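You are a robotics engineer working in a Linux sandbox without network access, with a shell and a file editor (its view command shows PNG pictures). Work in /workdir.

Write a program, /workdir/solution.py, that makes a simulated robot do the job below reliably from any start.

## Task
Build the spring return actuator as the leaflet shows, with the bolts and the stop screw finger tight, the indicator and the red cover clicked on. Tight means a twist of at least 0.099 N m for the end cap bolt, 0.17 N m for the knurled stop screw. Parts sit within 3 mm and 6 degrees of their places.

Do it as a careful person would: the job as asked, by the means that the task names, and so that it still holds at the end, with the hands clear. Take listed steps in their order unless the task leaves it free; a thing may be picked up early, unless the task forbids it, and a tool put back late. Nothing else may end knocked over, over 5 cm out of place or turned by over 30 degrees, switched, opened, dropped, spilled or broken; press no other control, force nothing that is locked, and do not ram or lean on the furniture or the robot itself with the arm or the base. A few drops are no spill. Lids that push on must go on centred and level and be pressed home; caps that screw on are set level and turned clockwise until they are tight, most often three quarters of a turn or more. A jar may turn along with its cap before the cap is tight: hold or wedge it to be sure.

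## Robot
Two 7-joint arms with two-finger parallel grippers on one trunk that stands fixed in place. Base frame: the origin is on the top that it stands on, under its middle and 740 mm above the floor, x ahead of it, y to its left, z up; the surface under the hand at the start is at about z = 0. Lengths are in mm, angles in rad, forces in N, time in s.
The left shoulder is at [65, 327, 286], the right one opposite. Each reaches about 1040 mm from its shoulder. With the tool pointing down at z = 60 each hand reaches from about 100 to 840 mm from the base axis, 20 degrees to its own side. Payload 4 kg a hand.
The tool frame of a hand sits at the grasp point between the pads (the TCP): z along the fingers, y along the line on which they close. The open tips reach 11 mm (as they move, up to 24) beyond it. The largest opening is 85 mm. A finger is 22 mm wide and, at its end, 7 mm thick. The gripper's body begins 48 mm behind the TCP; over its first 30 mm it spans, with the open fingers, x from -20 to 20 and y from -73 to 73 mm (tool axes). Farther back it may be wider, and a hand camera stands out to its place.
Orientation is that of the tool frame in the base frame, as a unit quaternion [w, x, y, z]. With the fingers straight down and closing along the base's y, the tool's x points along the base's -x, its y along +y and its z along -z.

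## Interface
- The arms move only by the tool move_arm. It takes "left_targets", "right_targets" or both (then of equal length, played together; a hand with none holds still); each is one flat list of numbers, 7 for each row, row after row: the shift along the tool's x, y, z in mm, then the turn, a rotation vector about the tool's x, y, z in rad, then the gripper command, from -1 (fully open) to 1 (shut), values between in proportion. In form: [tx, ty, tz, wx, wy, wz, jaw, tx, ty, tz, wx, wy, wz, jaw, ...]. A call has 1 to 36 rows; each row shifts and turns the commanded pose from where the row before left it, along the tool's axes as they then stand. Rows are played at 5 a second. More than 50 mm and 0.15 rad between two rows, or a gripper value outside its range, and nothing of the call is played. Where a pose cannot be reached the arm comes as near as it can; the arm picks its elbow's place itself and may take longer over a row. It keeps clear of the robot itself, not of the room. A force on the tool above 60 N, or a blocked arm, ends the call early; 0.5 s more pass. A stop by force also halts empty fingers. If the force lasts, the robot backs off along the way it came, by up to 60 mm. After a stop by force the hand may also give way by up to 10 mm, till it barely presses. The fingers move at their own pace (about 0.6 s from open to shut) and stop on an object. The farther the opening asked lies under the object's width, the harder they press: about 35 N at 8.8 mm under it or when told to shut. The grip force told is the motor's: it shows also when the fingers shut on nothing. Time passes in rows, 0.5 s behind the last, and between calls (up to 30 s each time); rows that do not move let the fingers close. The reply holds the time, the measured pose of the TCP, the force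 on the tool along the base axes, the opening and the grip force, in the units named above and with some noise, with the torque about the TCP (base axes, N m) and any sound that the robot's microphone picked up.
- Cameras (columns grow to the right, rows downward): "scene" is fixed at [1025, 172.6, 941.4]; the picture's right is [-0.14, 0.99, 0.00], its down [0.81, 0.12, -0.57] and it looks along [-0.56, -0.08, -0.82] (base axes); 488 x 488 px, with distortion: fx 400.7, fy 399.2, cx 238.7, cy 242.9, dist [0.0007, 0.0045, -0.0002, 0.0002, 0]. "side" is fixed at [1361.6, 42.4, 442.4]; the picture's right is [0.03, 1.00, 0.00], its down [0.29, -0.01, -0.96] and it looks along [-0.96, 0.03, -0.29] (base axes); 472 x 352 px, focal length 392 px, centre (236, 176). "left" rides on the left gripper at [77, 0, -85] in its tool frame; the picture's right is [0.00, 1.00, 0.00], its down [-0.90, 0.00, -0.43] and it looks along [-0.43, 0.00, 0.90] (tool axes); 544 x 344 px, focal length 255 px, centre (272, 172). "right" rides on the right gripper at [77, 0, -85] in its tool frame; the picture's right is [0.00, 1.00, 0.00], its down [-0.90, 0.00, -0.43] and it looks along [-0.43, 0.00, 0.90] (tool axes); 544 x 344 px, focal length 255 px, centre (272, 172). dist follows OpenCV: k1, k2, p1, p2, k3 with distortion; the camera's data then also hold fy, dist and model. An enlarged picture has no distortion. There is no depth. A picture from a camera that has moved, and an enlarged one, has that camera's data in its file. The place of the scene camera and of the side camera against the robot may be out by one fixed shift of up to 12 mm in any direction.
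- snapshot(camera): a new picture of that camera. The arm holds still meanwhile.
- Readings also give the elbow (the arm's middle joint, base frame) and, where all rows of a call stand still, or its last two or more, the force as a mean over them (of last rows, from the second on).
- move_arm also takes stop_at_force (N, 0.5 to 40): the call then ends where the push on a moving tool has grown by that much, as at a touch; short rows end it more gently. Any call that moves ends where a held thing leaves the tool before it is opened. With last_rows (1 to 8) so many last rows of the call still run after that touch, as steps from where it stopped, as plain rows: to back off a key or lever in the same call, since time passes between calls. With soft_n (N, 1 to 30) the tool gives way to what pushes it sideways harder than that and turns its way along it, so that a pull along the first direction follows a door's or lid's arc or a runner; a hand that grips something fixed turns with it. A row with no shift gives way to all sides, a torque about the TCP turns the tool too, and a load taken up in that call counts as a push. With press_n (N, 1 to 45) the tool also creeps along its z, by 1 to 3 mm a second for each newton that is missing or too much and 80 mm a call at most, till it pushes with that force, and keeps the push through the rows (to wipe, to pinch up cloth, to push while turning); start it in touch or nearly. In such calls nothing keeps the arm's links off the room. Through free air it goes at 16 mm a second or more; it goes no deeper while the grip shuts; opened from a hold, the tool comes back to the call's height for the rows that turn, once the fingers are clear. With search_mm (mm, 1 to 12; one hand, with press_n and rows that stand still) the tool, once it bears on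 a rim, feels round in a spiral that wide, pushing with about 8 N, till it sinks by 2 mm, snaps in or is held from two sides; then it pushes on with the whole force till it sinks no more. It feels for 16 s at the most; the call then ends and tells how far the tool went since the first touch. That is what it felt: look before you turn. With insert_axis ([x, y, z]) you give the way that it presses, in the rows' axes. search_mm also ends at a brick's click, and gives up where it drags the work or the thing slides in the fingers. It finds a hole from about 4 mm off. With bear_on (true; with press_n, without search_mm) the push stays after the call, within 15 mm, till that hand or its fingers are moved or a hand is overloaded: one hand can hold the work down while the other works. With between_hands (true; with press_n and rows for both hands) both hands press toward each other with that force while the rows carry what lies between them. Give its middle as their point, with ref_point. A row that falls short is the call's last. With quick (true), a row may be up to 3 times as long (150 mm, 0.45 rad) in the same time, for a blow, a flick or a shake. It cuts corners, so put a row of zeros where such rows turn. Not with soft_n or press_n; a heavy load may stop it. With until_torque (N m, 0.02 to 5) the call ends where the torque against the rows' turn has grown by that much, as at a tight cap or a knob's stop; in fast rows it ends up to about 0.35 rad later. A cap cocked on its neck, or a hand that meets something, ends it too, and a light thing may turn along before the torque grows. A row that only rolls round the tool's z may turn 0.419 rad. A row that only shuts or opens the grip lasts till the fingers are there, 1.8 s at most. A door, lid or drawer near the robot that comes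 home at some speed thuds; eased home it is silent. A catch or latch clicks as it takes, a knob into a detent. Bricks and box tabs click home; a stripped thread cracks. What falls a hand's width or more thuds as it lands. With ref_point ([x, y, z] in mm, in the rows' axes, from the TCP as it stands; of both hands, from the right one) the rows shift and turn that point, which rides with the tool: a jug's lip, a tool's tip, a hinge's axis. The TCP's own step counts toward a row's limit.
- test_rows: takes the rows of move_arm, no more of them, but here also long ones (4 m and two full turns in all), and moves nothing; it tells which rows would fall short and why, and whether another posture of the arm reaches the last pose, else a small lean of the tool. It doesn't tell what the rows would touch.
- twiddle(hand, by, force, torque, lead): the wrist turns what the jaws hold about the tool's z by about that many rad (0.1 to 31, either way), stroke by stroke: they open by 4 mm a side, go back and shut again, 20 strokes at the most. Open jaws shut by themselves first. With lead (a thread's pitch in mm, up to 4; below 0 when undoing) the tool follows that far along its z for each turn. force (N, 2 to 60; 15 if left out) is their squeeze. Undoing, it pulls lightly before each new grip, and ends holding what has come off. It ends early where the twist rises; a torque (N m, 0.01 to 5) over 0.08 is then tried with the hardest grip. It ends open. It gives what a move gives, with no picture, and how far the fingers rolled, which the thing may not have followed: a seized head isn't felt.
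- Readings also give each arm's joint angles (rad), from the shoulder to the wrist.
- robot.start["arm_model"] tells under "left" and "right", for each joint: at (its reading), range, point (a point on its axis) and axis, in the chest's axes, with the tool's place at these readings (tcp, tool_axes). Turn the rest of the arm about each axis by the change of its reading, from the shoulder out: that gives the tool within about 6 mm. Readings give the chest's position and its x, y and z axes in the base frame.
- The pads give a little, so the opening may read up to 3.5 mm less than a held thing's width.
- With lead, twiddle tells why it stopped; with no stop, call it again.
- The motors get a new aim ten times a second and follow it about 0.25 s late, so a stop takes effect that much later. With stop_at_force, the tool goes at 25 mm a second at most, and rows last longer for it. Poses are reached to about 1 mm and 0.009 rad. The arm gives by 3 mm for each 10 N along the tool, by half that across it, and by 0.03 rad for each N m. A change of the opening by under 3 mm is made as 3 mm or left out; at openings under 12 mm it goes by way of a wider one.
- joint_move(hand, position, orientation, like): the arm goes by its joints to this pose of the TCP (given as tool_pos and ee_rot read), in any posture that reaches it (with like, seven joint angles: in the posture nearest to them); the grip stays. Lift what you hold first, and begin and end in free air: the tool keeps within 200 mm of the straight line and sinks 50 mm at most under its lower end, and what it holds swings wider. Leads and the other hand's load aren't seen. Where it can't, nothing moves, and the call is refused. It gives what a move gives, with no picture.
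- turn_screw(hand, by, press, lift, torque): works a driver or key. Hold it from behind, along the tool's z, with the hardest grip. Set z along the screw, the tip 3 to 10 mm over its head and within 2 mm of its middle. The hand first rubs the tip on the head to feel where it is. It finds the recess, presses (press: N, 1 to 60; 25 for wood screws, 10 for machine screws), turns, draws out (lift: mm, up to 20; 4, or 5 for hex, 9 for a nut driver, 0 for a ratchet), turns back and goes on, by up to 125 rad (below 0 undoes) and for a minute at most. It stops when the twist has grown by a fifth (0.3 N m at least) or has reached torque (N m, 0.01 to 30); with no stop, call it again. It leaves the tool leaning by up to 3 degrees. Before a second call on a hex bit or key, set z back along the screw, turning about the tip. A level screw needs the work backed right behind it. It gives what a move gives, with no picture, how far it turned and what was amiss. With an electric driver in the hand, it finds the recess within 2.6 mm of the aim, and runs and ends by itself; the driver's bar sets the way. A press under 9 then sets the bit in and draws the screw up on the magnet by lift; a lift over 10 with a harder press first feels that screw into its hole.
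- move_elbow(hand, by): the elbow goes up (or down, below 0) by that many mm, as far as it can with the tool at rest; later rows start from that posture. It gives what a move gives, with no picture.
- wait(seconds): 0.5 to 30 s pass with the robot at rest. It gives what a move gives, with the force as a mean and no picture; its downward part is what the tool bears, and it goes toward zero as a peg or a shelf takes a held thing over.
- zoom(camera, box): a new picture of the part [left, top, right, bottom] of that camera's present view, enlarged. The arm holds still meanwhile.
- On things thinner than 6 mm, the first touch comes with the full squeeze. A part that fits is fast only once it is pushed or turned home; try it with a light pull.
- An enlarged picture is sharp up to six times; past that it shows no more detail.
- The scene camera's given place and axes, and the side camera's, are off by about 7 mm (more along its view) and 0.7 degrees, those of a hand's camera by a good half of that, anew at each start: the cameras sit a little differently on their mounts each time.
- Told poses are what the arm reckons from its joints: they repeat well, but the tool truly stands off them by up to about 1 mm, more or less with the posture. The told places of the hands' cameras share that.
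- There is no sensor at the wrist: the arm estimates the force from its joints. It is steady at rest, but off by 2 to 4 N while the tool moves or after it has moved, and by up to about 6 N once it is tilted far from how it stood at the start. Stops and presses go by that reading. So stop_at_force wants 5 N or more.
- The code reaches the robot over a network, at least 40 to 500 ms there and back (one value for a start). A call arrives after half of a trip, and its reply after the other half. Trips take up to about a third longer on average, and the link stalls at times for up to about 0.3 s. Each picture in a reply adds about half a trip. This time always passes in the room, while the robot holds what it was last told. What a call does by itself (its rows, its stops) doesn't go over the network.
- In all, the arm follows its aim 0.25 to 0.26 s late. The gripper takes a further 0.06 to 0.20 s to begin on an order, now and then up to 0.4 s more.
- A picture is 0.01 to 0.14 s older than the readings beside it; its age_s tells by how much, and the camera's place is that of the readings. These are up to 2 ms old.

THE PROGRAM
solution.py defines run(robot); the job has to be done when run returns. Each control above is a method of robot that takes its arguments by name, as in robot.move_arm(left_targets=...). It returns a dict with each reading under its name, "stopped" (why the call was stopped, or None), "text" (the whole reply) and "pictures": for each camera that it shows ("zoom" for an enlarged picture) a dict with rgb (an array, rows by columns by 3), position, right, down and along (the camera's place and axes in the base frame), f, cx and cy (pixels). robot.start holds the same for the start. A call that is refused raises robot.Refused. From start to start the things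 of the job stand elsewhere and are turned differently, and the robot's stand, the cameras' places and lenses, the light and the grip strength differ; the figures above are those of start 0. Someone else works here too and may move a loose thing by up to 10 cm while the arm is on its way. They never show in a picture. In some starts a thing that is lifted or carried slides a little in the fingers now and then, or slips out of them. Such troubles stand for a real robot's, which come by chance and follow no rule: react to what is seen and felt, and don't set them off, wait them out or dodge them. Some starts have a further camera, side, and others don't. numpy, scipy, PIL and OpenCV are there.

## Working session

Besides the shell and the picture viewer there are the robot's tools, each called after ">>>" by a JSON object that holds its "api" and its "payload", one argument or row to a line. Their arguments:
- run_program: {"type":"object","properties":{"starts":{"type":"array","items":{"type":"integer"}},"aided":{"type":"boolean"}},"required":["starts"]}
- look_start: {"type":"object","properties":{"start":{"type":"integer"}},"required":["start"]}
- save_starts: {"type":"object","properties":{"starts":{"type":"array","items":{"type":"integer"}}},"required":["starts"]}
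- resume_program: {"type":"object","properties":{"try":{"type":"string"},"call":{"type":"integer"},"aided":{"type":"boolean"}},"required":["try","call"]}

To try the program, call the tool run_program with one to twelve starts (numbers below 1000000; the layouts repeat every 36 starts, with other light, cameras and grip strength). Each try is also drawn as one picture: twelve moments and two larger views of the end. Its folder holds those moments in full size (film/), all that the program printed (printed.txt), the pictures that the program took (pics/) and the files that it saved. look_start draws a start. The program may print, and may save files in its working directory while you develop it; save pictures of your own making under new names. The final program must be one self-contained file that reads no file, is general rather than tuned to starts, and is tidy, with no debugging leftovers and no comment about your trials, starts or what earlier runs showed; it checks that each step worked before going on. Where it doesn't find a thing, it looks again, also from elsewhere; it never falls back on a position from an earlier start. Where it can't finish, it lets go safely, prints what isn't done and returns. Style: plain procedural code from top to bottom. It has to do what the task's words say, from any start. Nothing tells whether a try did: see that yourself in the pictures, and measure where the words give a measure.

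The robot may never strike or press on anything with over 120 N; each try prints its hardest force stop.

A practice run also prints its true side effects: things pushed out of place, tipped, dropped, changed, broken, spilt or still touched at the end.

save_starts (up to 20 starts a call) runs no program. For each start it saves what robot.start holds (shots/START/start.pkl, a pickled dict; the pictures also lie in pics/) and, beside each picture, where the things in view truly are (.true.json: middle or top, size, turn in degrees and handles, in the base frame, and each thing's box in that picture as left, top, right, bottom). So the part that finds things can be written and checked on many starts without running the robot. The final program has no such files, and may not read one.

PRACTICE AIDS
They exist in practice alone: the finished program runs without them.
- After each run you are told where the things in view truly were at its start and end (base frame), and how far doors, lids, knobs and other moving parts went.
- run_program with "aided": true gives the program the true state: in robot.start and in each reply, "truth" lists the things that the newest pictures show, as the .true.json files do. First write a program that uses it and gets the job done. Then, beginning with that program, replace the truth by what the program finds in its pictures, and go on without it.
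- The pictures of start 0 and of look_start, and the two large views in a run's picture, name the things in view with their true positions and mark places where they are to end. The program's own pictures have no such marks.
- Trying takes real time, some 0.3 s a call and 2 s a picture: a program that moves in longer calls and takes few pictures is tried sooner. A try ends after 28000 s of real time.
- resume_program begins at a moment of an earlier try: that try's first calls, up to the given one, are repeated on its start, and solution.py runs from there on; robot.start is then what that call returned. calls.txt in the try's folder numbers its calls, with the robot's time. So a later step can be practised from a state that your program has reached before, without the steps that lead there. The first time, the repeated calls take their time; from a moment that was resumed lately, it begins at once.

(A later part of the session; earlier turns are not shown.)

```bash
cd /workdir; cat src/60_grasp.py
```

```text
# ---------------------------------------------------------------- taking and putting down

# A part is gripped across a width that it has over a stretch of its axis, the fingers reaching down to one of the
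# lows; a ring is gripped by its wall, at that radius. Grips after the first serve only to put a part somewhere handier,
# and so do those from end to end.
Grip = collections.namedtuple("Grip", "width stretch lows wall endwise", defaults=[0, False])


def end_to_end(z0, z1):
    return Grip(z1 - z0, (z0, z1), (), endwise=True)


GRIPS = {
    "pinion": [Grip(17.6, (18, 51), (22.5,)), Grip(26, (-31, 18), (-12, -28)), Grip(17.6, (-61, -31), (-56,))],
    "bush": [Grip(33.4, (0.5, 11), (1.9,)), Grip(33.4, (0.5, 11), (-7,)), end_to_end(-11, 11)],
    "collar": [Grip(29.4, (-4, 4), (-3.1,)), end_to_end(-4, 4)],
    "indicator": [Grip(37.4, (-8, 8), (-7, -4)), end_to_end(-8, 8)],
    "piston": [Grip(16, (0, 16), (2,)), Grip(74.2, (-16, 0), (-14,))],
    "spring": [Grip(15.6, (-19, 19), (8, 2, -4)), end_to_end(-19, 19)],
    "seal": [Grip(4.6, (-2.3, 2.3), (-2.8, -1.4), 42.6)],
    "end cap": [Grip(29.6, (36, 52), (38.5,))],
    "bolt": [Grip(13, (0, 10), (-1.5, -4.5, -8)), Grip(7.6, (-50, 0), (-25, -38, -52)), end_to_end(-50, 10)],
    "washer": [Grip(20.6, (-1.5, 1.5), (-2.8, -1.2, -0.6))],
    "stop screw": [Grip(21.6, (0, 12.6), (0, -5)), Grip(9.4, (-29, 0), (-25, -34)), end_to_end(-29, 12.6)],
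    "cover": [Grip(28, (0, 13.7), (4, 1.5)), end_to_end(0, 15)],
}
# A part first meets the assembly at entry mm from its place and is let go short mm from it. Stopping up to guided mm
# before that, it is led by chamfers and only wants a press; up to engaged mm before, it is safe to let go of.
# Its turn about its axis is right every key degrees; 0 stands for any.
Job = collections.namedtuple("Job", "entry short guided engaged key")
JOBS = {"pinion": Job(94, 14, 0, 2.5, 0), "bush": Job(40, 0, 13, 13, 0), "collar": Job(18, 0, 9, 4, 0),
        "indicator": Job(10, 0, 6, 5, 180), "piston": Job(71, 0, 12, 8, 360), "spring": Job(32, 0, 0, 3.5, 0),
        "seal": Job(32, 5.5, 0, 4, 0), "end cap": Job(28, 0, 7, 6, 90), "bolt": Job(50, 7.4, 0, 1.5, 0),
        "washer": Job(3, 3, 0, 3, 0), "stop screw": Job(29, 9, 0, 2.5, 0), "cover": Job(11, 0, 0, 5, 0)}
SPINS = range(0, 360, 15)
SPUN = {spin: about(EZ, spin) for spin in SPINS}
STEEPEST_PICK, STEEPEST_DELIVERY = 56, 85  # degrees by which the hand may lean


def hold_pose(grip, tilt, past, low, flip, spin):
    """The tool's pose in a part's frame: tilted off the axis, its tips past it and its lowest corner at low.

    On a wall the hand is tilted outwards; from end to end, low is how far aside of the axis it grips.
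    """
    R = about(EY, tilt) @ frame(-EZ, heading(flip))
    tip = vec(-past, 0, low + 11 * np.sin(np.radians(tilt)))
    if grip.wall:
        R = about(EX, -tilt) @ frame(-EZ, heading(flip))
        tip = vec(0, grip.wall + low * np.tan(np.radians(tilt)), low)
    if grip.endwise:
        R = about(EY, tilt) @ frame(-EZ, heading(flip + 90))
        tip = vec(-past, low, np.mean(grip.stretch))
    return compose((np.zeros(3), about(EZ, spin)), (tip - R[:, 2] * tip_reach(grip.width), R))


def hold_sorts(grip, anywhere):
    """The ways to take a grip, but for the spin about the part's axis, as (cost, way): by how well the pads bear."""
    if grip.wall:
        return [(2.0 * grip.lows.index(low), (grip, tilt, 0, low, flip))
                for tilt in (15, 8, 0) for low in grip.lows for flip in (0, 180)]
    if grip.endwise:
        return [(2.0 + (aside / 7) ** 2 + ((past - 5) / 4) ** 2, (grip, 90, past, aside, flip))
                for past in (1.5, 3, 5) for aside in (0, -7, 7) for flip in (0, 180)]
    z, length, sorts = np.linspace(*grip.stretch, 40), grip.stretch[1] - grip.stretch[0], []
    lows = (*grip.lows, grip.stretch[0] - 6, grip.stretch[0] - 14) if anywhere else grip.lows
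    for tilt, past, low in itertools.product((*range(0, 91, 10), 110, 130, 150), (-2, 0, 2.5, 5, 8), lows):
        sine, cosine = np.sin(np.radians(tilt)), np.cos(np.radians(tilt))
        above = z - low - 11 * sine
        depth, aside = past * sine + above * cosine, past * cosine - above * sine
        bearing = np.mean(np.clip(depth / min(5, length / 2), 0, 1) * np.clip((11 - np.abs(aside)) / 2, 0, 1)) * length
        sorts.append((bearing, (past * cosine / 8) ** 2 + 0.3 * lows.index(low), (grip, tilt, past, low)))
    ample = min(max(sort[0] for sort in sorts), 18 if grip is GRIPS["pinion"][0] else 9)
    return [(cost + 8 * max(0, 1 - bearing / ample) ** 2, (*way, flip))
            for bearing, cost, way in sorts if bearing > 0.4 * ample for flip in (0, 180)]


def backed(pose, by):
    """A tool pose drawn back along its fingers."""
    return moved(pose, -by * pose[1][:, 2])


def crowding(poses, width, obstacles, ample=7, load=None):
    """A cost for how far the hand's room at these poses falls short of ample."""
    gap = hand_gaps(poses, width, obstacles, load).min(0)
    things, own = gap[:len(obstacles) + 1], gap[len(obstacles) + 1:]
    if things.min() < 0.3 or own.min() < 9:
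        return np.inf
    return np.sum((np.maximum(0, ample - things) / 5) ** 2) + np.sum((np.maximum(0, 35 - own) / 12) ** 2)


def stance(poses):
    """A cost for the arm's posture at the first of these poses and for its lean there, and its joint angles."""
    hand = working_hand()
    found = postures(hand, poses[0])
    if not found or not all(reachable(hand, pose) for pose in poses[1:]) or forearm_gap(hand, [found[0][1]]) < 5:
        return np.inf, None
    return 0.5 * found[0][0] + (angle_between(poses[0][1][:, 2], -EZ) / 35) ** 2, found[0][1]


def best_delivery(thing, hold, width, goals, out):
    """The cheapest of the goals for a part in a given hold, as (cost, tool pose, joint angles)."""
    best, tried = (np.inf, None, None), []
    for pose in (compose(goal, hold) for goal in goals):
        if angle_between(pose[1][:, 2], -EZ) < STEEPEST_DELIVERY:
            tried.append((*stance([pose, moved(pose, out * (JOBS[thing["kind"]].entry + 20))]), pose))
    for cost, joints, pose in sorted(tried, key=lambda entry: entry[0]):
        if cost < best[0]:
            poses = [moved(pose, 2 * out), backed(moved(pose, 2 * out), 15), backed(pose, 45), moved(pose, 25 * out)]
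            cost += crowding(poses, width + 3, others(thing))
            best = min(best, (cost, pose, joints), key=lambda entry: entry[0])
    return best


def lifting(pose, from_under):
    """The tool poses by which a gripped part is lifted: straight up, or drawn out from under something."""
    if from_under:
        return [moved(pose, 10 * EZ), *(backed(moved(pose, 10 * EZ), by) for by in (15, 30, 45, 60, 80))]
    return [moved(pose, 15 * EZ), moved(pose, 50 * EZ)]


def overhung(thing):
    """Whether a part lies under, or nearly under, one that sticks out of the body."""
    X = FORMS[thing["kind"]]["corners"] @ thing["pose"][1].T + thing["pose"][0]
    return X[:, 2].max() < 70 and any(
        distance(FORMS[other["kind"]], other["pose"], X * (1, 1, 0) + SHAFT_HEIGHT * EZ).min() < 15
        for other in S["things"] if other.get("fitted") and abs(other["pose"][1][2, 2]) < 0.5)


def best_approach(thing, pose, width):
    """The cost of gripping a part at a tool pose, with the opening to come in with and the joint angles.

    Where the part seems sunk into what it lies on, that is taken to be lower by as much.
    """
    pose, from_under = moved(pose, thing["sunk"] * EZ), overhung(thing)
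    way_up, load = lifting(pose, from_under), (FORMS[thing["kind"]], compose(inverse(pose), thing["pose"]))
    cramp = crowding([pose, *way_up], width, others(thing))
    if from_under and cramp < np.inf:
        cramp += crowding(way_up[1:], width, others(thing), 10, load)
    cost, joints = stance([pose, backed(pose, 80), way_up[-1]]) if cramp < np.inf else (np.inf, None)
    if cost == np.inf:
        return cost, None, None
    X = FORMS[thing["kind"]]["core"] @ thing["pose"][1].T + thing["pose"][0]
    eye = compose(backed(pose, 25), (CAMERA_PLACE, np.eye(3)))[0]
    cost += cramp / 2 + 2 * covered(X, eye, blockers_near(thing["pose"], thing))
    cost += sum(4 for place, R in thing.get("tried", ())
                if np.linalg.norm(place - pose[0]) < 20 and np.linalg.norm(rotvec(R.T @ pose[1])) < 0.3)
    way = [backed(pose, by) for by in (0, 12, 30, 55, 80)]
    tight, spare = min((crowding(way, width + spare, others()) + (14 - spare) ** 2 / 60, spare)
                       for spare in (min(14, 85 - width), 8, 4))
    return cost + tight, width + spare, joints


def grasp_options(thing, goal_lean, anywhere):
    """The grips worth trying on a part as it lies, as (least cost, own cost, way, end, spin), cheapest first."""
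    kind, R, options = thing["kind"], thing["pose"][1], []
    ends = [R, R @ about(EX, 180)] if kind in TWO_WAY else [R]
    if not KINDS[kind][2]:
        ends = [frame(end[:, 2], EZ if abs(end[2, 2]) < 0.99 else S["body"]["pose"][1][:, 0]) for end in ends]
    sorts = [sort for grip in GRIPS[kind][:None if anywhere else 1] for sort in hold_sorts(grip, anywhere)]
    for (cost, way), end, spin in itertools.product(sorts, ends, SPINS):
        (ahead, aside, upward), tilt = end[2] @ SPUN[spin], np.radians(way[1])
        lean = np.degrees(np.arccos(np.clip(np.sin(tilt) * ahead + np.cos(tilt) * upward, -1, 1)))
        if lean < STEEPEST_PICK and abs(goal_lean - way[1]) < STEEPEST_DELIVERY:
            slope = upward if way[0].endwise else aside
            cost += (slope / 0.3) ** 2 + (wrap(spin - 30, 60) * upward / 12) ** 2 * (kind == "bolt")
            options.append((cost + (lean / 35) ** 2 + ((goal_lean - way[1]) / 35) ** 2, cost, way, end, spin))
    return sorted(options, key=lambda option: option[0])


def plan_grasp(thing, goals, out, approaches, deliveries, anywhere=False):
    """The best grip for taking a part to one of the goals, which it nears from the side that out points to; or None.

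    Approaches and deliveries keep what has been worked out for the part where it lies, and for these goals.
    """
    key, place, best, patience = JOBS[thing["kind"]].key, thing["pose"][0], {"cost": np.inf}, 120
    for least, cost, way, end, spin in grasp_options(thing, angle_between(goals[0][1][:, 2], EZ), anywhere):
        if least > min(best["cost"] - 0.3, 12) or patience <= 0:
            break
        hold, width = hold_pose(*way, spin), way[0].width
        here, there = (way, end.tobytes(), spin), (*way, spin % key if key else 0)
        if cost + deliveries.get(there, (0,))[0] >= best["cost"] - 0.3:
            continue
        if here not in approaches:
            approaches[here] = best_approach(thing, compose((place, end), hold), width)
        approach, spread, joints = approaches[here]
        patience -= best["cost"] < 4
        if cost + approach >= best["cost"] - 0.3:
            continue
        if there not in deliveries:
            deliveries[there] = best_delivery(thing, hold_pose(*there), width, goals, out)
        delivery, pose, far_joints = deliveries[there]
        cost += approach + delivery + (0.2 * np.abs(joints - far_joints).max() if delivery < np.inf else 0)
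        if cost < best["cost"]:
            best = {"cost": cost, "pose": (place, end), "grip": way[0], "hold": hold, "opening": spread,
                    "goal": compose(pose, inverse(hold))}
            note("", best.update(way=(*way[1:], spin, way[0].width)))
    return best if best["cost"] < np.inf else None


def centred(grip, hold):
    """A part's pose in the tool frame once the closing fingers have drawn it to their middle."""
    place, R = inverse(hold)
    if grip.wall:
        wall = place + R @ (grip.wall * unit(hold[0] * (1, 1, 0)))
        return place - wall[1] * EY, R
    gripped = np.mean(grip.stretch) * EZ
    level = frame(R[:, 2] * (EY if grip.endwise else 1 - EY), R[:, 0])
    return (place + R @ gripped) * (1, 0, 1) - level @ gripped, level


def holding():
    """Whether the fingers stand as wide as the part that they should hold."""
    return S["held"] is not None and -3.8 < opening(working_hand()) - S["held"]["grip"].width < 3


def held_pose():
    return compose(tool(working_hand()), S["held"]["in_hand"])


def seen_in_hand(slides):
    """The held part's pose in the tool frame as the camera shows it, with a score; it may have slid down by so much."""
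    thing, (place, R) = S["held"], tool(HAND)
    kind, pose = thing["kind"], compose(held_pose(), thing["bias"])
    pic, blockers = look(middle_of(kind, pose), FORMS[kind]["radius"] + 12), blockers_near(pose)
    down, across, _ = frame(R[:, 1], -EZ).T
    free = freedom([3 * down, 0.5 * across], [4 * R[:, 1]] + [3 * pose[1][:, 2]] * bool(JOBS[kind].key))
    pads = place + R[:, 2] * (tip_reach(opening(HAND)) - 6)
    found = [fit(FORMS[kind], moved(pose, slide * down), [pic], free, 2.0, blockers, pads) for slide in slides]
    pose, share = max(found, key=lambda entry: entry[1])
    return compose(inverse(tool(HAND)), pose), share


def check_hold():
    """Makes sure that the part is still held, and allows for it if it has slid in the fingers."""
    thing = S["held"]
    if not holding():
        raise Trouble(f"the {thing['kind']} is no longer in the fingers")
    seen, share = seen_in_hand((0, 3, 6, 9))
    seen = compose(seen, inverse(thing["bias"]))
    shift, R = compose(inverse(thing["in_hand"]), seen)
    note("slide", thing["kind"], shift, np.degrees(rotvec(R)), round(share, 2), round(thing["share"], 2))
    if share > 0.6 * thing["share"] and (np.linalg.norm(shift) > 1.3 or np.degrees(np.linalg.norm(rotvec(R))) > 2.5):
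        thing["in_hand"] = seen


def still_there(thing, pics):
    """Sets a part's place by the pictures taken on the way down to it; raises where they don't show it there."""
    kind, blockers = thing["kind"], blockers_near(thing["pose"], thing)
    pics = [pic for pic in pics if in_sight(kind, thing["pose"], pic, blockers)[0].mean() > 0.3]
    if pics:
        _, pose = refit(thing, thing["pose"], pics, freedom([2 * EX, 2 * EY], [2 * EZ]), 2.0)
        score = fit(FORMS[kind], pose, pics[-1:], freedom([0.3 * EX, 0.3 * EY]), 1.0, blockers)[1]
        note("hover", kind, pose[0] - thing["pose"][0], round(score, 2), round(thing["score"], 2))
        if score < 0.45 * thing["score"] or np.linalg.norm(middle_of(kind, pose) - middle_of(kind, thing["pose"])) > 4:
            raise Trouble(f"the {kind} is not where it was")
        thing["pose"] = pose


def come_down(thing, hold, width):
    """Brings the open fingers round a part, looking at it on the way; for a flat washer, down until they touch."""
    hand, pics = working_hand(), []
    set_jaws(hand, width)
    travel(hand, backed(compose(thing["pose"], hold), 80))
    for back in (80, 25) if hand == HAND else ():
        if back < 80:
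            checked(line(hand, backed(compose(thing["pose"], hold), back), step=20))
        pics.append(look(middle_of(thing["kind"], thing["pose"]), FORMS[thing["kind"]]["radius"] + 10))
        still_there(thing, pics)
    pose = compose(thing["pose"], hold)
    lies_flat = thing["kind"] == "washer" and hand_gaps([pose], width, others(thing)).min() < 2.5
    line(hand, backed(pose, 18), backed(pose, -4 * lies_flat), step=5, stop_at_force=7 if lies_flat else 10)
    if np.linalg.norm(tool(hand)[0] - pose[0]) > 3 + lies_flat:
        raise Trouble(f"the fingers met something on their way to the {thing['kind']}")


def take(thing, grasp):
    """Grips a part and lifts it."""
    hand = working_hand()
    thing.update(pose=grasp["pose"], grip=grasp["grip"], astray=True, misses=thing.get("misses", 0) + 1)
    thing.setdefault("tried", []).append(compose(grasp["pose"], grasp["hold"]))
    come_down(thing, grasp["hold"], grasp["opening"])
    set_jaws(hand, 0)
    thing["in_hand"] = centred(thing["grip"], compose(inverse(thing["pose"]), tool(hand)))
    thing["bias"], S["held"] = (np.zeros(3), np.eye(3)), thing
    if not holding():
        S["held"] = None
        set_jaws(hand, grasp["opening"])
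        raise Trouble(f"the fingers did not close on the {thing['kind']}")
    forget(thing)
    thing["misses"] = 0
    if hand == HAND:
        seen, thing["share"] = seen_in_hand((0,))
        thing["bias"] = compose(inverse(thing["in_hand"]), seen)
    note("bias", thing["kind"], thing["bias"][0], np.degrees(rotvec(thing["bias"][1])), opening(hand))
    checked(line(hand, *lifting(S["aim"][hand], overhung(thing)), step=18))


def let_go():
    """Opens the fingers, draws them back, and counts the part among the things that stand about."""
    hand, thing = working_hand(), S["held"]
    thing.update(pose=held_pose(), astray=False)
    S["things"].append(thing)
    S["held"] = None
    set_jaws(hand, thing["grip"].width + 6)
    line(hand, backed(S["aim"][hand], 20), backed(S["aim"][hand], 45), step=15)


def put_down(pose):
    """Lowers the held part on to the bench, or a holder, at a pose and lets go of it."""
    hand, there = working_hand(), compose(pose, inverse(S["held"]["in_hand"]))
    travel(hand, moved(there, 45 * EZ))
    checked(line(hand, moved(there, 15 * EZ)))
    line(hand, moved(there, -3 * EZ), step=3, stop_at_force=6)
    let_go()


def room_round(spots, obstacles):
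    """How much room there is round places on the bench; tall things count as nearer than they are."""
    X = spots * (1, 1, 0) + (S["bench"] + 3) * EZ
    return np.min([distance(form, pose, X) - 30 * (form["corners"][:, 2].max() > 100)
                   for form, pose in obstacles + POSTS], axis=0)


def free_spots():
    """Places on the bench among the holders where there is most room for a part."""
    anchors = [thing["pose"][0] for thing in S["things"]
               if thing["kind"] == "foot" or KINDS[thing["kind"]][1] == "dark"]
    spots = np.array([a + (b - a) * share for a, b in itertools.combinations(anchors, 2)
                      for share in np.arange(0.2, 0.85, 0.1)]).reshape(-1, 3) * (1, 1, 0)
    room, chosen = room_round(spots, others()), []
    for spot in spots[np.argsort(-room)][:np.sum(room > 0.6 * room.max(initial=0))]:
        if all(np.linalg.norm(spot - other) > 60 for other in chosen):
            chosen.append(spot)
    return chosen[:3]


def plan_set_up(thing, goals, out=None):
    """A grip for putting a part down elsewhere, turned towards the goals as far as can be; or None.

    Given the side from which the goals are neared, it tries for a place from which the part can go on to them.
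    The seal goes back on its rails, where the fingers can reach under it.
    """
    kind, was, approaches, deliveries, first = thing["kind"], thing["pose"], {}, {}, None
    ups = [up for up, lifts in KINDS[kind][3] if 0 in lifts] + list(circle(1, 12)) * (kind == "indicator")
    spots = free_spots()
    if kind == "seal":
        spots = [plate["pose"][0] * (1, 1, 0) + 15 * EZ for plate in known("seal plate")]
    for up in sorted(ups, key=lambda up: min(angle_between(up, R[2]) for _, R in goals)):
        place, R = resting_poses(kind, up, 0)[0]
        rests = [(spot + place, about(EZ, yaw) @ R) for spot in spots for yaw in range(0, 360, 30)]
        for _ in range(5 if kind in TWO_WAY or angle_between(up, was[1][2]) < 115 or not KINDS[kind][2] else 0):
            grasp = plan_grasp(thing, rests, EZ, approaches, {}, anywhere=True) if rests else None
            if grasp is None:
                break
            thing["pose"], first = grasp["goal"], first or grasp
            onward = grasp if out is None else plan_grasp(thing, goals, out, {}, deliveries)
            thing["pose"] = was
            if onward and onward["cost"] < 11:
                return grasp
            rests = [rest for rest in rests if np.linalg.norm(rotvec(rest[1].T @ grasp["goal"][1])) > 0.6]
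        if first:
            return first
    return None


def put_elsewhere(thing, goals, out=None):
    """Puts a part down in a handier place, if the working hand can grip it; tells whether it could."""
    grasp = plan_set_up(thing, goals, out)
    if grasp:
        note("set up", thing["kind"], working_hand(), grasp["way"], grasp["goal"], grasp["cost"])
        take(thing, grasp)
        put_down(grasp["goal"])
    return grasp is not None


def tips_on(point, R, axis, width):
    """The tool pose with these axes at which the finger tips first touch a point of a face that looks along an axis."""
    edge = 11 * np.sign(R[:, 0] @ axis) * R[:, 0] * (abs(R[:, 0] @ axis) > 0.05)
    return point + edge - R[:, 2] * tip_reach(width), R


def ways_to_slide(thing):
    """The best few shifts over the bench that bring a part into the open, as (cost, shift); none that would roll it."""
    kind, (place, R), obstacles, found = thing["kind"], thing["pose"], others(thing), []
    X, middle = FORMS[kind]["skin"] @ R.T + place + EZ, middle_of(kind, thing["pose"])
    least, spots = min(gaps(X, np.zeros(len(X)), obstacles)[1:].min(), 0) - 0.3, free_spots()
    for az, length in itertools.product(range(0, 360, 15), (40, 70)):
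        shift = heading(az) * length
        way = X + shift * np.linspace(0.1, 1, 10)[:, None, None]
        rolls = abs(R[2, 2]) < 0.4 and kind not in ("bolt", "piston") and abs(heading(az) @ R[:, 2]) < 0.9
        if not rolls and gaps(way, np.zeros(len(X)), obstacles)[:, 1:].min() > least:
            remote = min((np.linalg.norm(spot - middle - shift) for spot in spots), default=0)
            found.append((remote / 100 - min(room_round(middle + shift, obstacles), 50) / 8, shift))
    return sorted(found, key=lambda entry: entry[0])[:4]


def drag(thing):
    """Draws a part into the open under the shut finger tips, if they can reach it; tells whether they could."""
    hand, form, (place, R) = working_hand(), FORMS[thing["kind"]], thing["pose"]
    X, best = form["skin"] @ R.T + place, (np.inf, None, None)
    cores = form["core"][::3] @ R.T + place if form["tube"] else [core_of(thing["kind"], thing["pose"])]
    for (cost, shift), core in itertools.product(ways_to_slide(thing), cores):
        top = vec(*core[:2], X[np.linalg.norm((X - core)[:, :2], axis=1) < 16, 2].max())
        for az, lean in itertools.product(range(0, 360, 15), (0, 15, -15, 30, -30, 45, -45)):
            pose = tips_on(top, tool_down(az, lean), EZ, 0)
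            poses = [moved(pose, shift * share) for share in (0, 0.3, 0.6, 1)] + [backed(pose, 45)]
            total = cost + stance(poses)[0]
            if total < best[0]:
                total += crowding(poses, 0, others(thing))
                best = min(best, (total, pose, shift), key=lambda entry: entry[0])
    _, pose, shift = best
    if pose is None:
        return False
    note("drag", thing["kind"], hand, pose, shift)
    set_jaws(hand, 0)
    travel(hand, backed(pose, 45))
    line(hand, moved(pose, 12 * EZ), moved(pose, -8 * EZ), step=3, stop_at_force=6)
    start = S["aim"][hand]
    line(hand, moved(start, -2.5 * EZ), moved(start, shift - 2.5 * EZ), step=4, stop_at_force=30)
    thing.update(pose=moved(thing["pose"], (tool(hand)[0] - start[0]) * (1, 1, 0)), astray=True, misses=0)
    line(hand, moved(S["aim"][hand], 10 * EZ), step=3)
    line(hand, backed(S["aim"][hand], 40), step=15)
    return True


def by_helper(action, *arguments):
    """Has the other hand do something while the one that looks is out of its way; gives what came of it."""
    park(HAND)
    outcome = action(*arguments)
    park(HELPER)
    return outcome


def clear_round(thing):
    """Puts away a loose part that lies close to another; tells whether there was one that could be gripped."""
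    def gap(other):
        return distance(FORMS[other["kind"]], other["pose"], middle_of(thing["kind"], thing["pose"]))

    for other in sorted(loose_parts(), key=gap):
        if other is not thing and "cleared away" not in other and gap(other) < 70:
            other["cleared away"] = True
            inspect(other)
            if put_elsewhere(other, [other["pose"]]):
                return True
    return False


def set_up(thing, goals, out):
    """Makes a part that can't be gripped for its goals easier to get at."""
    if not (put_elsewhere(thing, goals, out) or clear_round(thing) or by_helper(put_elsewhere, thing, goals)
            or drag(thing) or by_helper(drag, thing)):
        raise DeadEnd(f"the {thing['kind']} can't be gripped where it lies")
```

```bash
cd /workdir; cat src/10_base.py src/40_motion.py
```

```text
"""Builds the spring return actuator in the leaflet's order.

The hand's camera finds each part by its colour and fixes its pose by its edges; every part is seen to be in its place
before the next is fetched. Lengths are in mm; a pose is (place, axes as a matrix's columns) in the base frame.
"""
import collections
import functools
import itertools

import cv2
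import numpy as np
from scipy import ndimage
from scipy.optimize import least_squares
from scipy.spatial.transform import Rotation

# ---------------------------------------------------------------- geometry

EX, EY, EZ = np.eye(3)
S = {}  # what the program knows: newest readings, calibration, places of things


class Trouble(Exception):
    """A step that could not be done."""


class DeadEnd(Trouble):
    """A trouble that another try would not mend."""


def vec(*values):
    return np.array(values, float)


def unit(v):
    return np.asarray(v, float) / np.linalg.norm(v)


def turn(rotvec):
    return cv2.Rodrigues(np.asarray(rotvec, float))[0]


def rotvec(R):
    return Rotation.from_matrix(R).as_rotvec()


def about(axis, degrees):
    return turn(axis * np.radians(degrees))


def heading(degrees):
    return about(EZ, degrees) @ EX


def azimuth(v):
    return np.degrees(np.arctan2(v[1], v[0]))


def angle_between(a, b):
    return np.degrees(np.arccos(np.clip(unit(a) @ unit(b), -1, 1)))


def wrap(angle, period=360.0):
    return (angle + period / 2) % period - period / 2


def frame(z, x):
    """Axes with the given z, and x as near the given one as can be."""
    z = unit(z)
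    x = unit(x - z * (x @ z))
    return np.column_stack([x, np.cross(z, x), z])


def compose(a, b):
    return a[0] + a[1] @ b[0], a[1] @ b[1]


def inverse(a):
    return -a[1].T @ a[0], a[1].T


def moved(pose, shift):
    return pose[0] + shift, pose[1]


def best_of(scored):
    """Of entries that begin with a score, the one with the highest."""
    return max(scored, key=lambda entry: entry[0])


def tool_down(az, lean=0.0):
    """Fingers down, the camera's side towards az; a lean points the fingers away from that side."""
    return frame(-EZ, heading(az)) @ about(EY, -lean)


# ---------------------------------------------------------------- the arms

HAND, HELPER = "left", "right"  # one hand looks and fits; the other pushes and grips where that one can't
SHOULDER = {"left": vec(60, 330, 285.6), "right": vec(60, -330, 285.6)}
JOINT_SIGNS = {"left": vec(-1, 1, 1, 1, 1, 1, 1), "right": vec(1, 1, -1, 1, -1, 1, -1)}
JOINT_LIMITS = vec(3.054, 2.199, 3.054, 2.53, 3.054, 2.042, 3.054)
UPPER_ARM, FOREARM, HAND_LENGTH = 420.8, 314.4, 309.5
CAMERA_PLACE, CAMERA_AXIS = vec(77, 0, -84), unit([-0.431, 0, 0.902])
EIGHTHS = np.linspace(0, 1, 9)[:, None]


def arm_points(hand, joints):
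    """Elbow, wrist and tool pose at these joint angles."""
    R, reached = np.eye(3), [SHOULDER[hand]]
    for k, angle in enumerate(JOINT_SIGNS[hand] * joints):
        R = R @ turn((EY if k % 2 else EZ) * angle)
        if k % 2:
            reached.append(reached[-1] + R[:, 2] * (UPPER_ARM, FOREARM, HAND_LENGTH)[k // 2])
    return reached[1], reached[2], (reached[3], R @ about(EZ, 180))


def each_posture(hand, pose):
    """The elbow-up postures that reach a pose, each as (cost, joint angles)."""
    span = pose[0] - pose[1][:, 2] * HAND_LENGTH - SHOULDER[hand]
    d = np.linalg.norm(span)
    if not 270 < d < UPPER_ARM + FOREARM - 8:
        return
    along = (UPPER_ARM ** 2 - FOREARM ** 2 + d * d) / (2 * d)
    out = np.sqrt(UPPER_ARM ** 2 - along ** 2)
    up = frame(span, EZ)[:, 0]
    for swivel in (0, -15, 15, -30, 30, -45, 45, -60, 60):
        upper = span / d * along + about(span / d, swivel) @ up * out
        lean = np.arccos(upper[2] / UPPER_ARM)
        first = np.arctan2(upper[1], upper[0])
        if upper[:2] @ span[:2] < 0:
            first, lean = wrap(first + np.pi, 2 * np.pi), -lean
        links = SHOULDER[hand] + np.concatenate([EIGHTHS * upper, upper + EIGHTHS * (span - upper)])
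        to_trunk = np.hypot(links[:, 0], links[:, 1]).min()
        if to_trunk < 95 or ((links[:, 0] < 0) & (np.abs(links[:, 1]) < 100)).any():
            continue
        R = turn(EZ * first) @ turn(EY * lean)
        fore = R.T @ (span - upper)
        third, fourth = np.arctan2(fore[1], fore[0]), np.arccos(fore[2] / FOREARM)
        W = (R @ turn(EZ * third) @ turn(EY * fourth)).T @ pose[1] @ about(EZ, 180)
        joints = JOINT_SIGNS[hand] * vec(first, lean, third, fourth, np.arctan2(W[1, 2], W[0, 2]),
                                         np.arccos(np.clip(W[2, 2], -1, 1)), np.arctan2(W[2, 1], -W[2, 0]))
        room = JOINT_LIMITS - np.abs(joints)
        if room.min() > 0.06:
            cost = (swivel / 40) ** 2 + np.sum(np.maximum(0, 0.4 - room) ** 2) * 20 + max(0, 135 - to_trunk) / 12
            cost += 8 * max(0, 0.45 - joints[5]) + 8 * max(0, 0.55 - fourth)
            yield cost + 0.3 * joints[4] ** 2 + 0.12 * joints[6] ** 2, joints


def postures(hand, pose):
    return sorted(each_posture(hand, pose), key=lambda entry: entry[0])


def reachable(hand, pose):
    return any(each_posture(hand, pose))


def call(name, **arguments):
    reply = getattr(S["robot"], name)(**arguments)
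    S["now"].update({key: value for key, value in reply.items() if key != "pictures"})
    S["heard"] += " ".join(row for row in reply["text"].splitlines() if row.startswith("heard"))
    return reply


def tool(hand):
    w, x, y, z = S["now"][hand + "_ee_rot"]
    return vec(*S["now"][hand + "_tool_pos"]), Rotation.from_quat([x, y, z, w]).as_matrix()


def opening(hand):
    return S["now"][hand + "_width"]


def force(hand):
    return vec(*S["now"][hand + "_ft_force"])


def joint_angles(hand):
    return vec(*S["now"][hand + "_joint angles"])


def tip_reach(width):
    """How far the finger tips stand beyond the TCP at an opening."""
    return np.sqrt(57.5 ** 2 - (width / 2 - 5.5) ** 2) - 33.0


def rows_between(start, end, step=45.0, twist=0.14):
    spin = rotvec(start[1].T @ end[1])
    n = int(max(1, np.ceil(np.linalg.norm(end[0] - start[0]) / step), np.ceil(np.linalg.norm(spin) / twist)))
    return [[*((start[1] @ turn(spin * k / n)).T @ (end[0] - start[0]) / n), *(spin / n)] for k in range(n)]


def play(hand, rows, **options):
    """Plays rows, and keeps track of the commanded pose."""
    for first in range(0, len(rows), 36):
        some = rows[first:first + 36]
        flat = [float(value) for row in some for value in (*row, S["jaw"][hand])]
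        reply = call("move_arm", **{hand + "_targets": flat}, **options)
        for row in some:
            S["aim"][hand] = compose(S["aim"][hand], (vec(*row[:3]), turn(row[3:])))
        if reply["stopped"] or "press_n" in options or "soft_n" in options:
            S["aim"][hand] = tool(hand)
        if reply["stopped"]:
            break
    return reply


def line(hand, *poses, step=45.0, **options):
    """Moves the tool in straight lines through the poses."""
    rows, here = [], S["aim"][hand]
    for pose in poses:
        rows += rows_between(here, pose, step)
        here = pose
    return play(hand, rows, **options)


def set_jaws(hand, width):
    """Drives the fingers to an opening; at 0 they grip with their whole force."""
    S["jaw"][hand] = float(np.clip(1 - 2 * width / 85, -1, 1))
    return play(hand, [[0] * 6])


def by_joints(hand, pose, joints):
    x, y, z, w = Rotation.from_matrix(pose[1]).as_quat().tolist()
    reply = call("joint_move", hand=hand, position=pose[0].tolist(), orientation=[w, x, y, z], like=joints.tolist())
    S["aim"][hand] = tool(hand) if reply["stopped"] else pose
    return reply


# ---------------------------------------------------------------- getting about

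FAR = 40.0  # gaps wider than this are not told apart
POSTS = [(shape([(0, 110, 52), (110, 900, 22)]), (np.zeros(3), np.eye(3)))] + [
    (shape([(0, 400, 52)]), (place * (1, 1, 0), np.eye(3))) for place in SHOULDER.values()]
REST = {"left": (vec(400, 500, 400), tool_down(300)), "right": (vec(110, -820, 400), tool_down(275))}
HIGH_UP = vec(420, 150, 400), tool_down(320)


@functools.lru_cache(None)
def hand_form(width):
    """Boxes round the fingers and their links at an opening, in the tool frame; the pads come first."""
    tip, inner, outer = tip_reach(width), width / 2, 63 + 0.11 * width
    knuckle = inner + 31
    rows = [(11, inner, inner + 6.5, tip - 40, tip), (7, inner + 6.5, inner + 12.5, tip - 40, tip - 8),
            (15, inner, 0.75 * knuckle + 0.25 * outer, tip - 62, tip - 40),
            (20, 0, 0.35 * knuckle + 0.65 * outer, tip - 80, tip - 62), (20, 0, outer, -105, tip - 80)]
    return shape(solids=[((-x, min(side * y0, side * y1), z0), (x, max(side * y0, side * y1), z1))
                         for x, y0, y1, z0, z1 in rows for side in (-1, 1)])


@functools.lru_cache(None)
def hand_balls(width):
    """Middles and radii of balls that cover the hand, its camera and the wrist."""
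    fittings = [(vec(64, -14, -124), vec(100, 14, -86)), (vec(-53, -18, -124), vec(-30, 18, -86)),
                (vec(30, -48, -168), vec(78, 48, -140))]
    balls = [(0, 0, -z, 42) for z in range(135, 320, 30)]
    for k, (lo, hi) in enumerate(hand_form(width)["boxes"] + fittings):
        spacing, radius = ((5.5, 0), (7.5, 0), (16, 4.5))[min(k // 2, 2)]
        grid = np.stack(np.meshgrid(*[np.linspace(a, b, int(np.ceil((b - a) / spacing)) + 1)
                                      for a, b in zip(lo, hi)]), -1).reshape(-1, 3)
        balls += [(*p, radius) for p in grid[((grid == lo) | (grid == hi)).any(1)]]
    return np.array(balls, float)


def others(*left_out):
    """The shapes and poses of all known things but these."""
    return [(FORMS[thing["kind"]], thing["pose"]) for thing in S["things"] if all(thing is not out for out in left_out)]


def own_parts():
    """The shapes and poses of the parts of the robot that stand still."""
    return POSTS + S["parked arm"]


def gaps(X, radii, obstacles):
    """For each set of balls, its gap to the bench, to each obstacle and to each of the robot's own parts."""
    found, clear = [np.minimum((X[..., 2] - S["bench"] - radii).min(-1), FAR)], np.full(X.shape[:-2], FAR)
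    low, high = (X - radii[:, None]).reshape(-1, 3).min(0), (X + radii[:, None]).reshape(-1, 3).max(0)
    for form, pose in obstacles + own_parts():
        corners = form["corners"] @ pose[1].T + pose[0]
        near_low, near_high = corners.min(0) - FAR, corners.max(0) + FAR
        found.append(clear)
        if (near_low < high).all() and (near_high > low).all():
            near = ((X > near_low - radii[:, None]) & (X < near_high + radii[:, None])).all(-1)
            gap = np.full(near.shape, FAR)
            gap[near] = distance(form, pose, X[near]) - np.broadcast_to(radii, near.shape)[near]
            found[-1] = np.minimum(gap.min(-1), FAR)
    return np.stack(found, -1)


def hand_gaps(poses, width, obstacles, load=None):
    """The gaps of the hand at each pose, with the thing that it holds (form, pose in the tool frame)."""
    balls = hand_balls(round(width))
    if load:
        skin = load[0]["skin"][::max(1, len(load[0]["skin"]) // 80)] @ load[1][1].T + load[1][0]
        balls = np.concatenate([balls, np.column_stack([skin, np.full(len(skin), 2.0)])])
    return gaps(np.array([balls[:, :3] @ R.T + p for p, R in poses]), balls[:, 3], obstacles)


def forearm_gap(hand, postures_tried):
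    X = np.array([np.linspace(*arm_points(hand, joints)[:2], 9) for joints in postures_tried])
    return gaps(X, np.full(9, 50.0), others()).min()


def working_hand():
    """The hand of the arm that isn't parked."""
    return HELPER if S["parked"] == HAND else HAND


def held_load():
    return S["held"] and (FORMS[S["held"]["kind"]], S["held"]["in_hand"])


def nearest_posture(hand, pose, joints):
    found = postures(hand, pose)
    return min(found, key=lambda entry: entry[0] + 3 * np.sum((entry[1] - joints) ** 2))[1] if found else None


def joint_route(hand, start, end):
    """The postures to pass on a move by the joints, or None where it would come too near anything."""
    way = np.linspace(start, end, 25)
    poses = [arm_points(hand, joints)[2] for joints in way]
    wanted = np.minimum(8 + 4 * np.minimum(np.arange(25), np.arange(25)[::-1]), 24)
    obstacles = [*others(), (FORMS["litter"], (np.zeros(3), np.eye(3)))]
    if (hand_gaps(poses, opening(hand), obstacles, held_load()).min(1) < wanted).any():
        return None
    if forearm_gap(hand, way[::2]) < 5:
        return None
    places = np.array([pose[0] for pose in poses])
    for stride in (24, 12, 8, 6):
        legs = [places[k:k + stride + 1] for k in range(0, 24, stride)]
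        if all(np.linalg.norm(leg - np.linspace(leg[0], leg[-1], len(leg)), axis=1).max() < 140
               and leg[:, 2].min() > min(leg[0, 2], leg[-1, 2]) - 30 for leg in legs):
            return list(way[stride::stride])
    return None


def checked(reply):
    """Raises where a move through free air was cut short."""
    if reply["stopped"]:
        raise Trouble(f"a move was cut short ({reply['stopped']})")
    return reply


def plan_way(hand, goal):
    """The lowest safe way to a pose, as (rise at the start, drop at the end, postures between); or None."""
    start, now, found = S["aim"][hand], joint_angles(hand), postures(hand, goal)
    if not found:
        return None
    joints = min(found, key=lambda entry: entry[0] + 0.1 * np.abs(entry[1] - now).max())[1]
    rises = (0, 30, 60, 100, 150, 210, 280, 350)
    ups = [nearest_posture(hand, moved(start, EZ * rise), now) if rise else now for rise in rises]
    downs = [nearest_posture(hand, moved(goal, EZ * rise), joints) for rise in rises]
    for first, last in sorted(itertools.product(range(8), repeat=2), key=lambda k: 1.2 * rises[k[0]] + rises[k[1]]):
        if ups[first] is not None and downs[last] is not None and np.abs(downs[last] - joints).max() < 1.5:
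            route = joint_route(hand, ups[first], downs[last])
            if route:
                return rises[first], rises[last], route
    return None


def follow(hand, way, goal):
    rise, drop, route = way
    if rise:
        checked(line(hand, moved(S["aim"][hand], EZ * rise)))
        route = joint_route(hand, joint_angles(hand), route[-1]) or route
    for passed in route[:-1]:
        checked(by_joints(hand, arm_points(hand, passed)[2], passed))
    checked(by_joints(hand, moved(goal, EZ * drop), route[-1]))
    if drop:
        checked(line(hand, goal))


def draw_clear(hand):
    """Moves the tool a little way in a straight line, up and towards the open middle of the bench, if that is free."""
    here = S["aim"][hand]
    for shift in (unit(HIGH_UP[0] - here[0] + EZ) * 120, EZ * 80):
        poses = [moved(here, shift * share) for share in np.linspace(0.2, 1, 5)]
        if reachable(hand, poses[-1]) and hand_gaps(poses, opening(hand), others(), held_load()).min() > 10:
            checked(line(hand, poses[-1]))
            return


def travel(hand, goal):
    """Takes the tool to a pose in free air; by way of a place high over the bench where there is no direct way."""
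    for attempt in range(4):
        try:
            way = plan_way(hand, goal) if attempt != 2 else None
            detour = None if way else plan_way(hand, HIGH_UP)
            if detour:
                follow(hand, detour, HIGH_UP)
                way = plan_way(hand, goal)
            if way:
                return follow(hand, way, goal)
        except S["robot"].Refused as refusal:
            print(f"Taking another way: {refusal}.")
        draw_clear(hand)
    raise Trouble("no clear way leads to a pose")


def park(hand):
    """Puts an arm out of the other one's way, and counts it among the obstacles."""
    if S["parked"] != hand:
        travel(hand, REST[hand])
        elbow, wrist, _ = arm_points(hand, joint_angles(hand))
        S["parked"] = hand
        S["parked arm"] = [(shape([(-60, np.linalg.norm(b - a) + 60, 70)]), (a, frame(b - a, EX)))
                           for a, b in ((SHOULDER[hand], elbow), (elbow, wrist), (wrist, REST[hand][0]))]


def view_pose(point, az, lean, away):
    """The tool pose from which the hand's camera looks at a point from so far away."""
    R = tool_down(az, lean)
    return point - R @ (CAMERA_PLACE + CAMERA_AXIS * away), R


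def visit(pose):
    """Goes to a pose for taking pictures, if that is safe, and opens the fingers out of their way; tells if it did."""
    found = postures(HAND, pose)
    if not found or found[0][0] > 6 or any(np.linalg.norm(pose[0] - place) < 50 for place in S["bumped"]):
        return False
    if hand_gaps([pose], 85, others()).min() < 20 or forearm_gap(HAND, [found[0][1]]) < 10:
        return False
    way = plan_way(HAND, pose)
    if way is None:
        return False
    try:
        follow(HAND, way, pose)
    except S["robot"].Refused:
        return False
    except Trouble:
        S["bumped"].append(pose[0])
        raise
    if opening(HAND) < 80:
        set_jaws(HAND, 85)
    return True


def begin(robot):
    S.clear()
    S.update(robot=robot, now={key: value for key, value in robot.start.items() if key != "pictures"}, heard="",
             things=[], held=None, bench=0.0, camera_error=np.zeros(6), jaw=dict.fromkeys(SHOULDER, -1.0),
             parked=None, bumped=[])
    S["aim"], S["parked arm"] = {hand: tool(hand) for hand in SHOULDER}, []
    S["looked in vain"] = collections.defaultdict(list)
    pic = picture(robot.start["pictures"][HAND])
    S["view"] = {"mount": compose(inverse(tool(HAND)), pic["told"]), "f": pic["f"],
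                 "size": vec(*pic["rgb"].shape[1::-1])}
```

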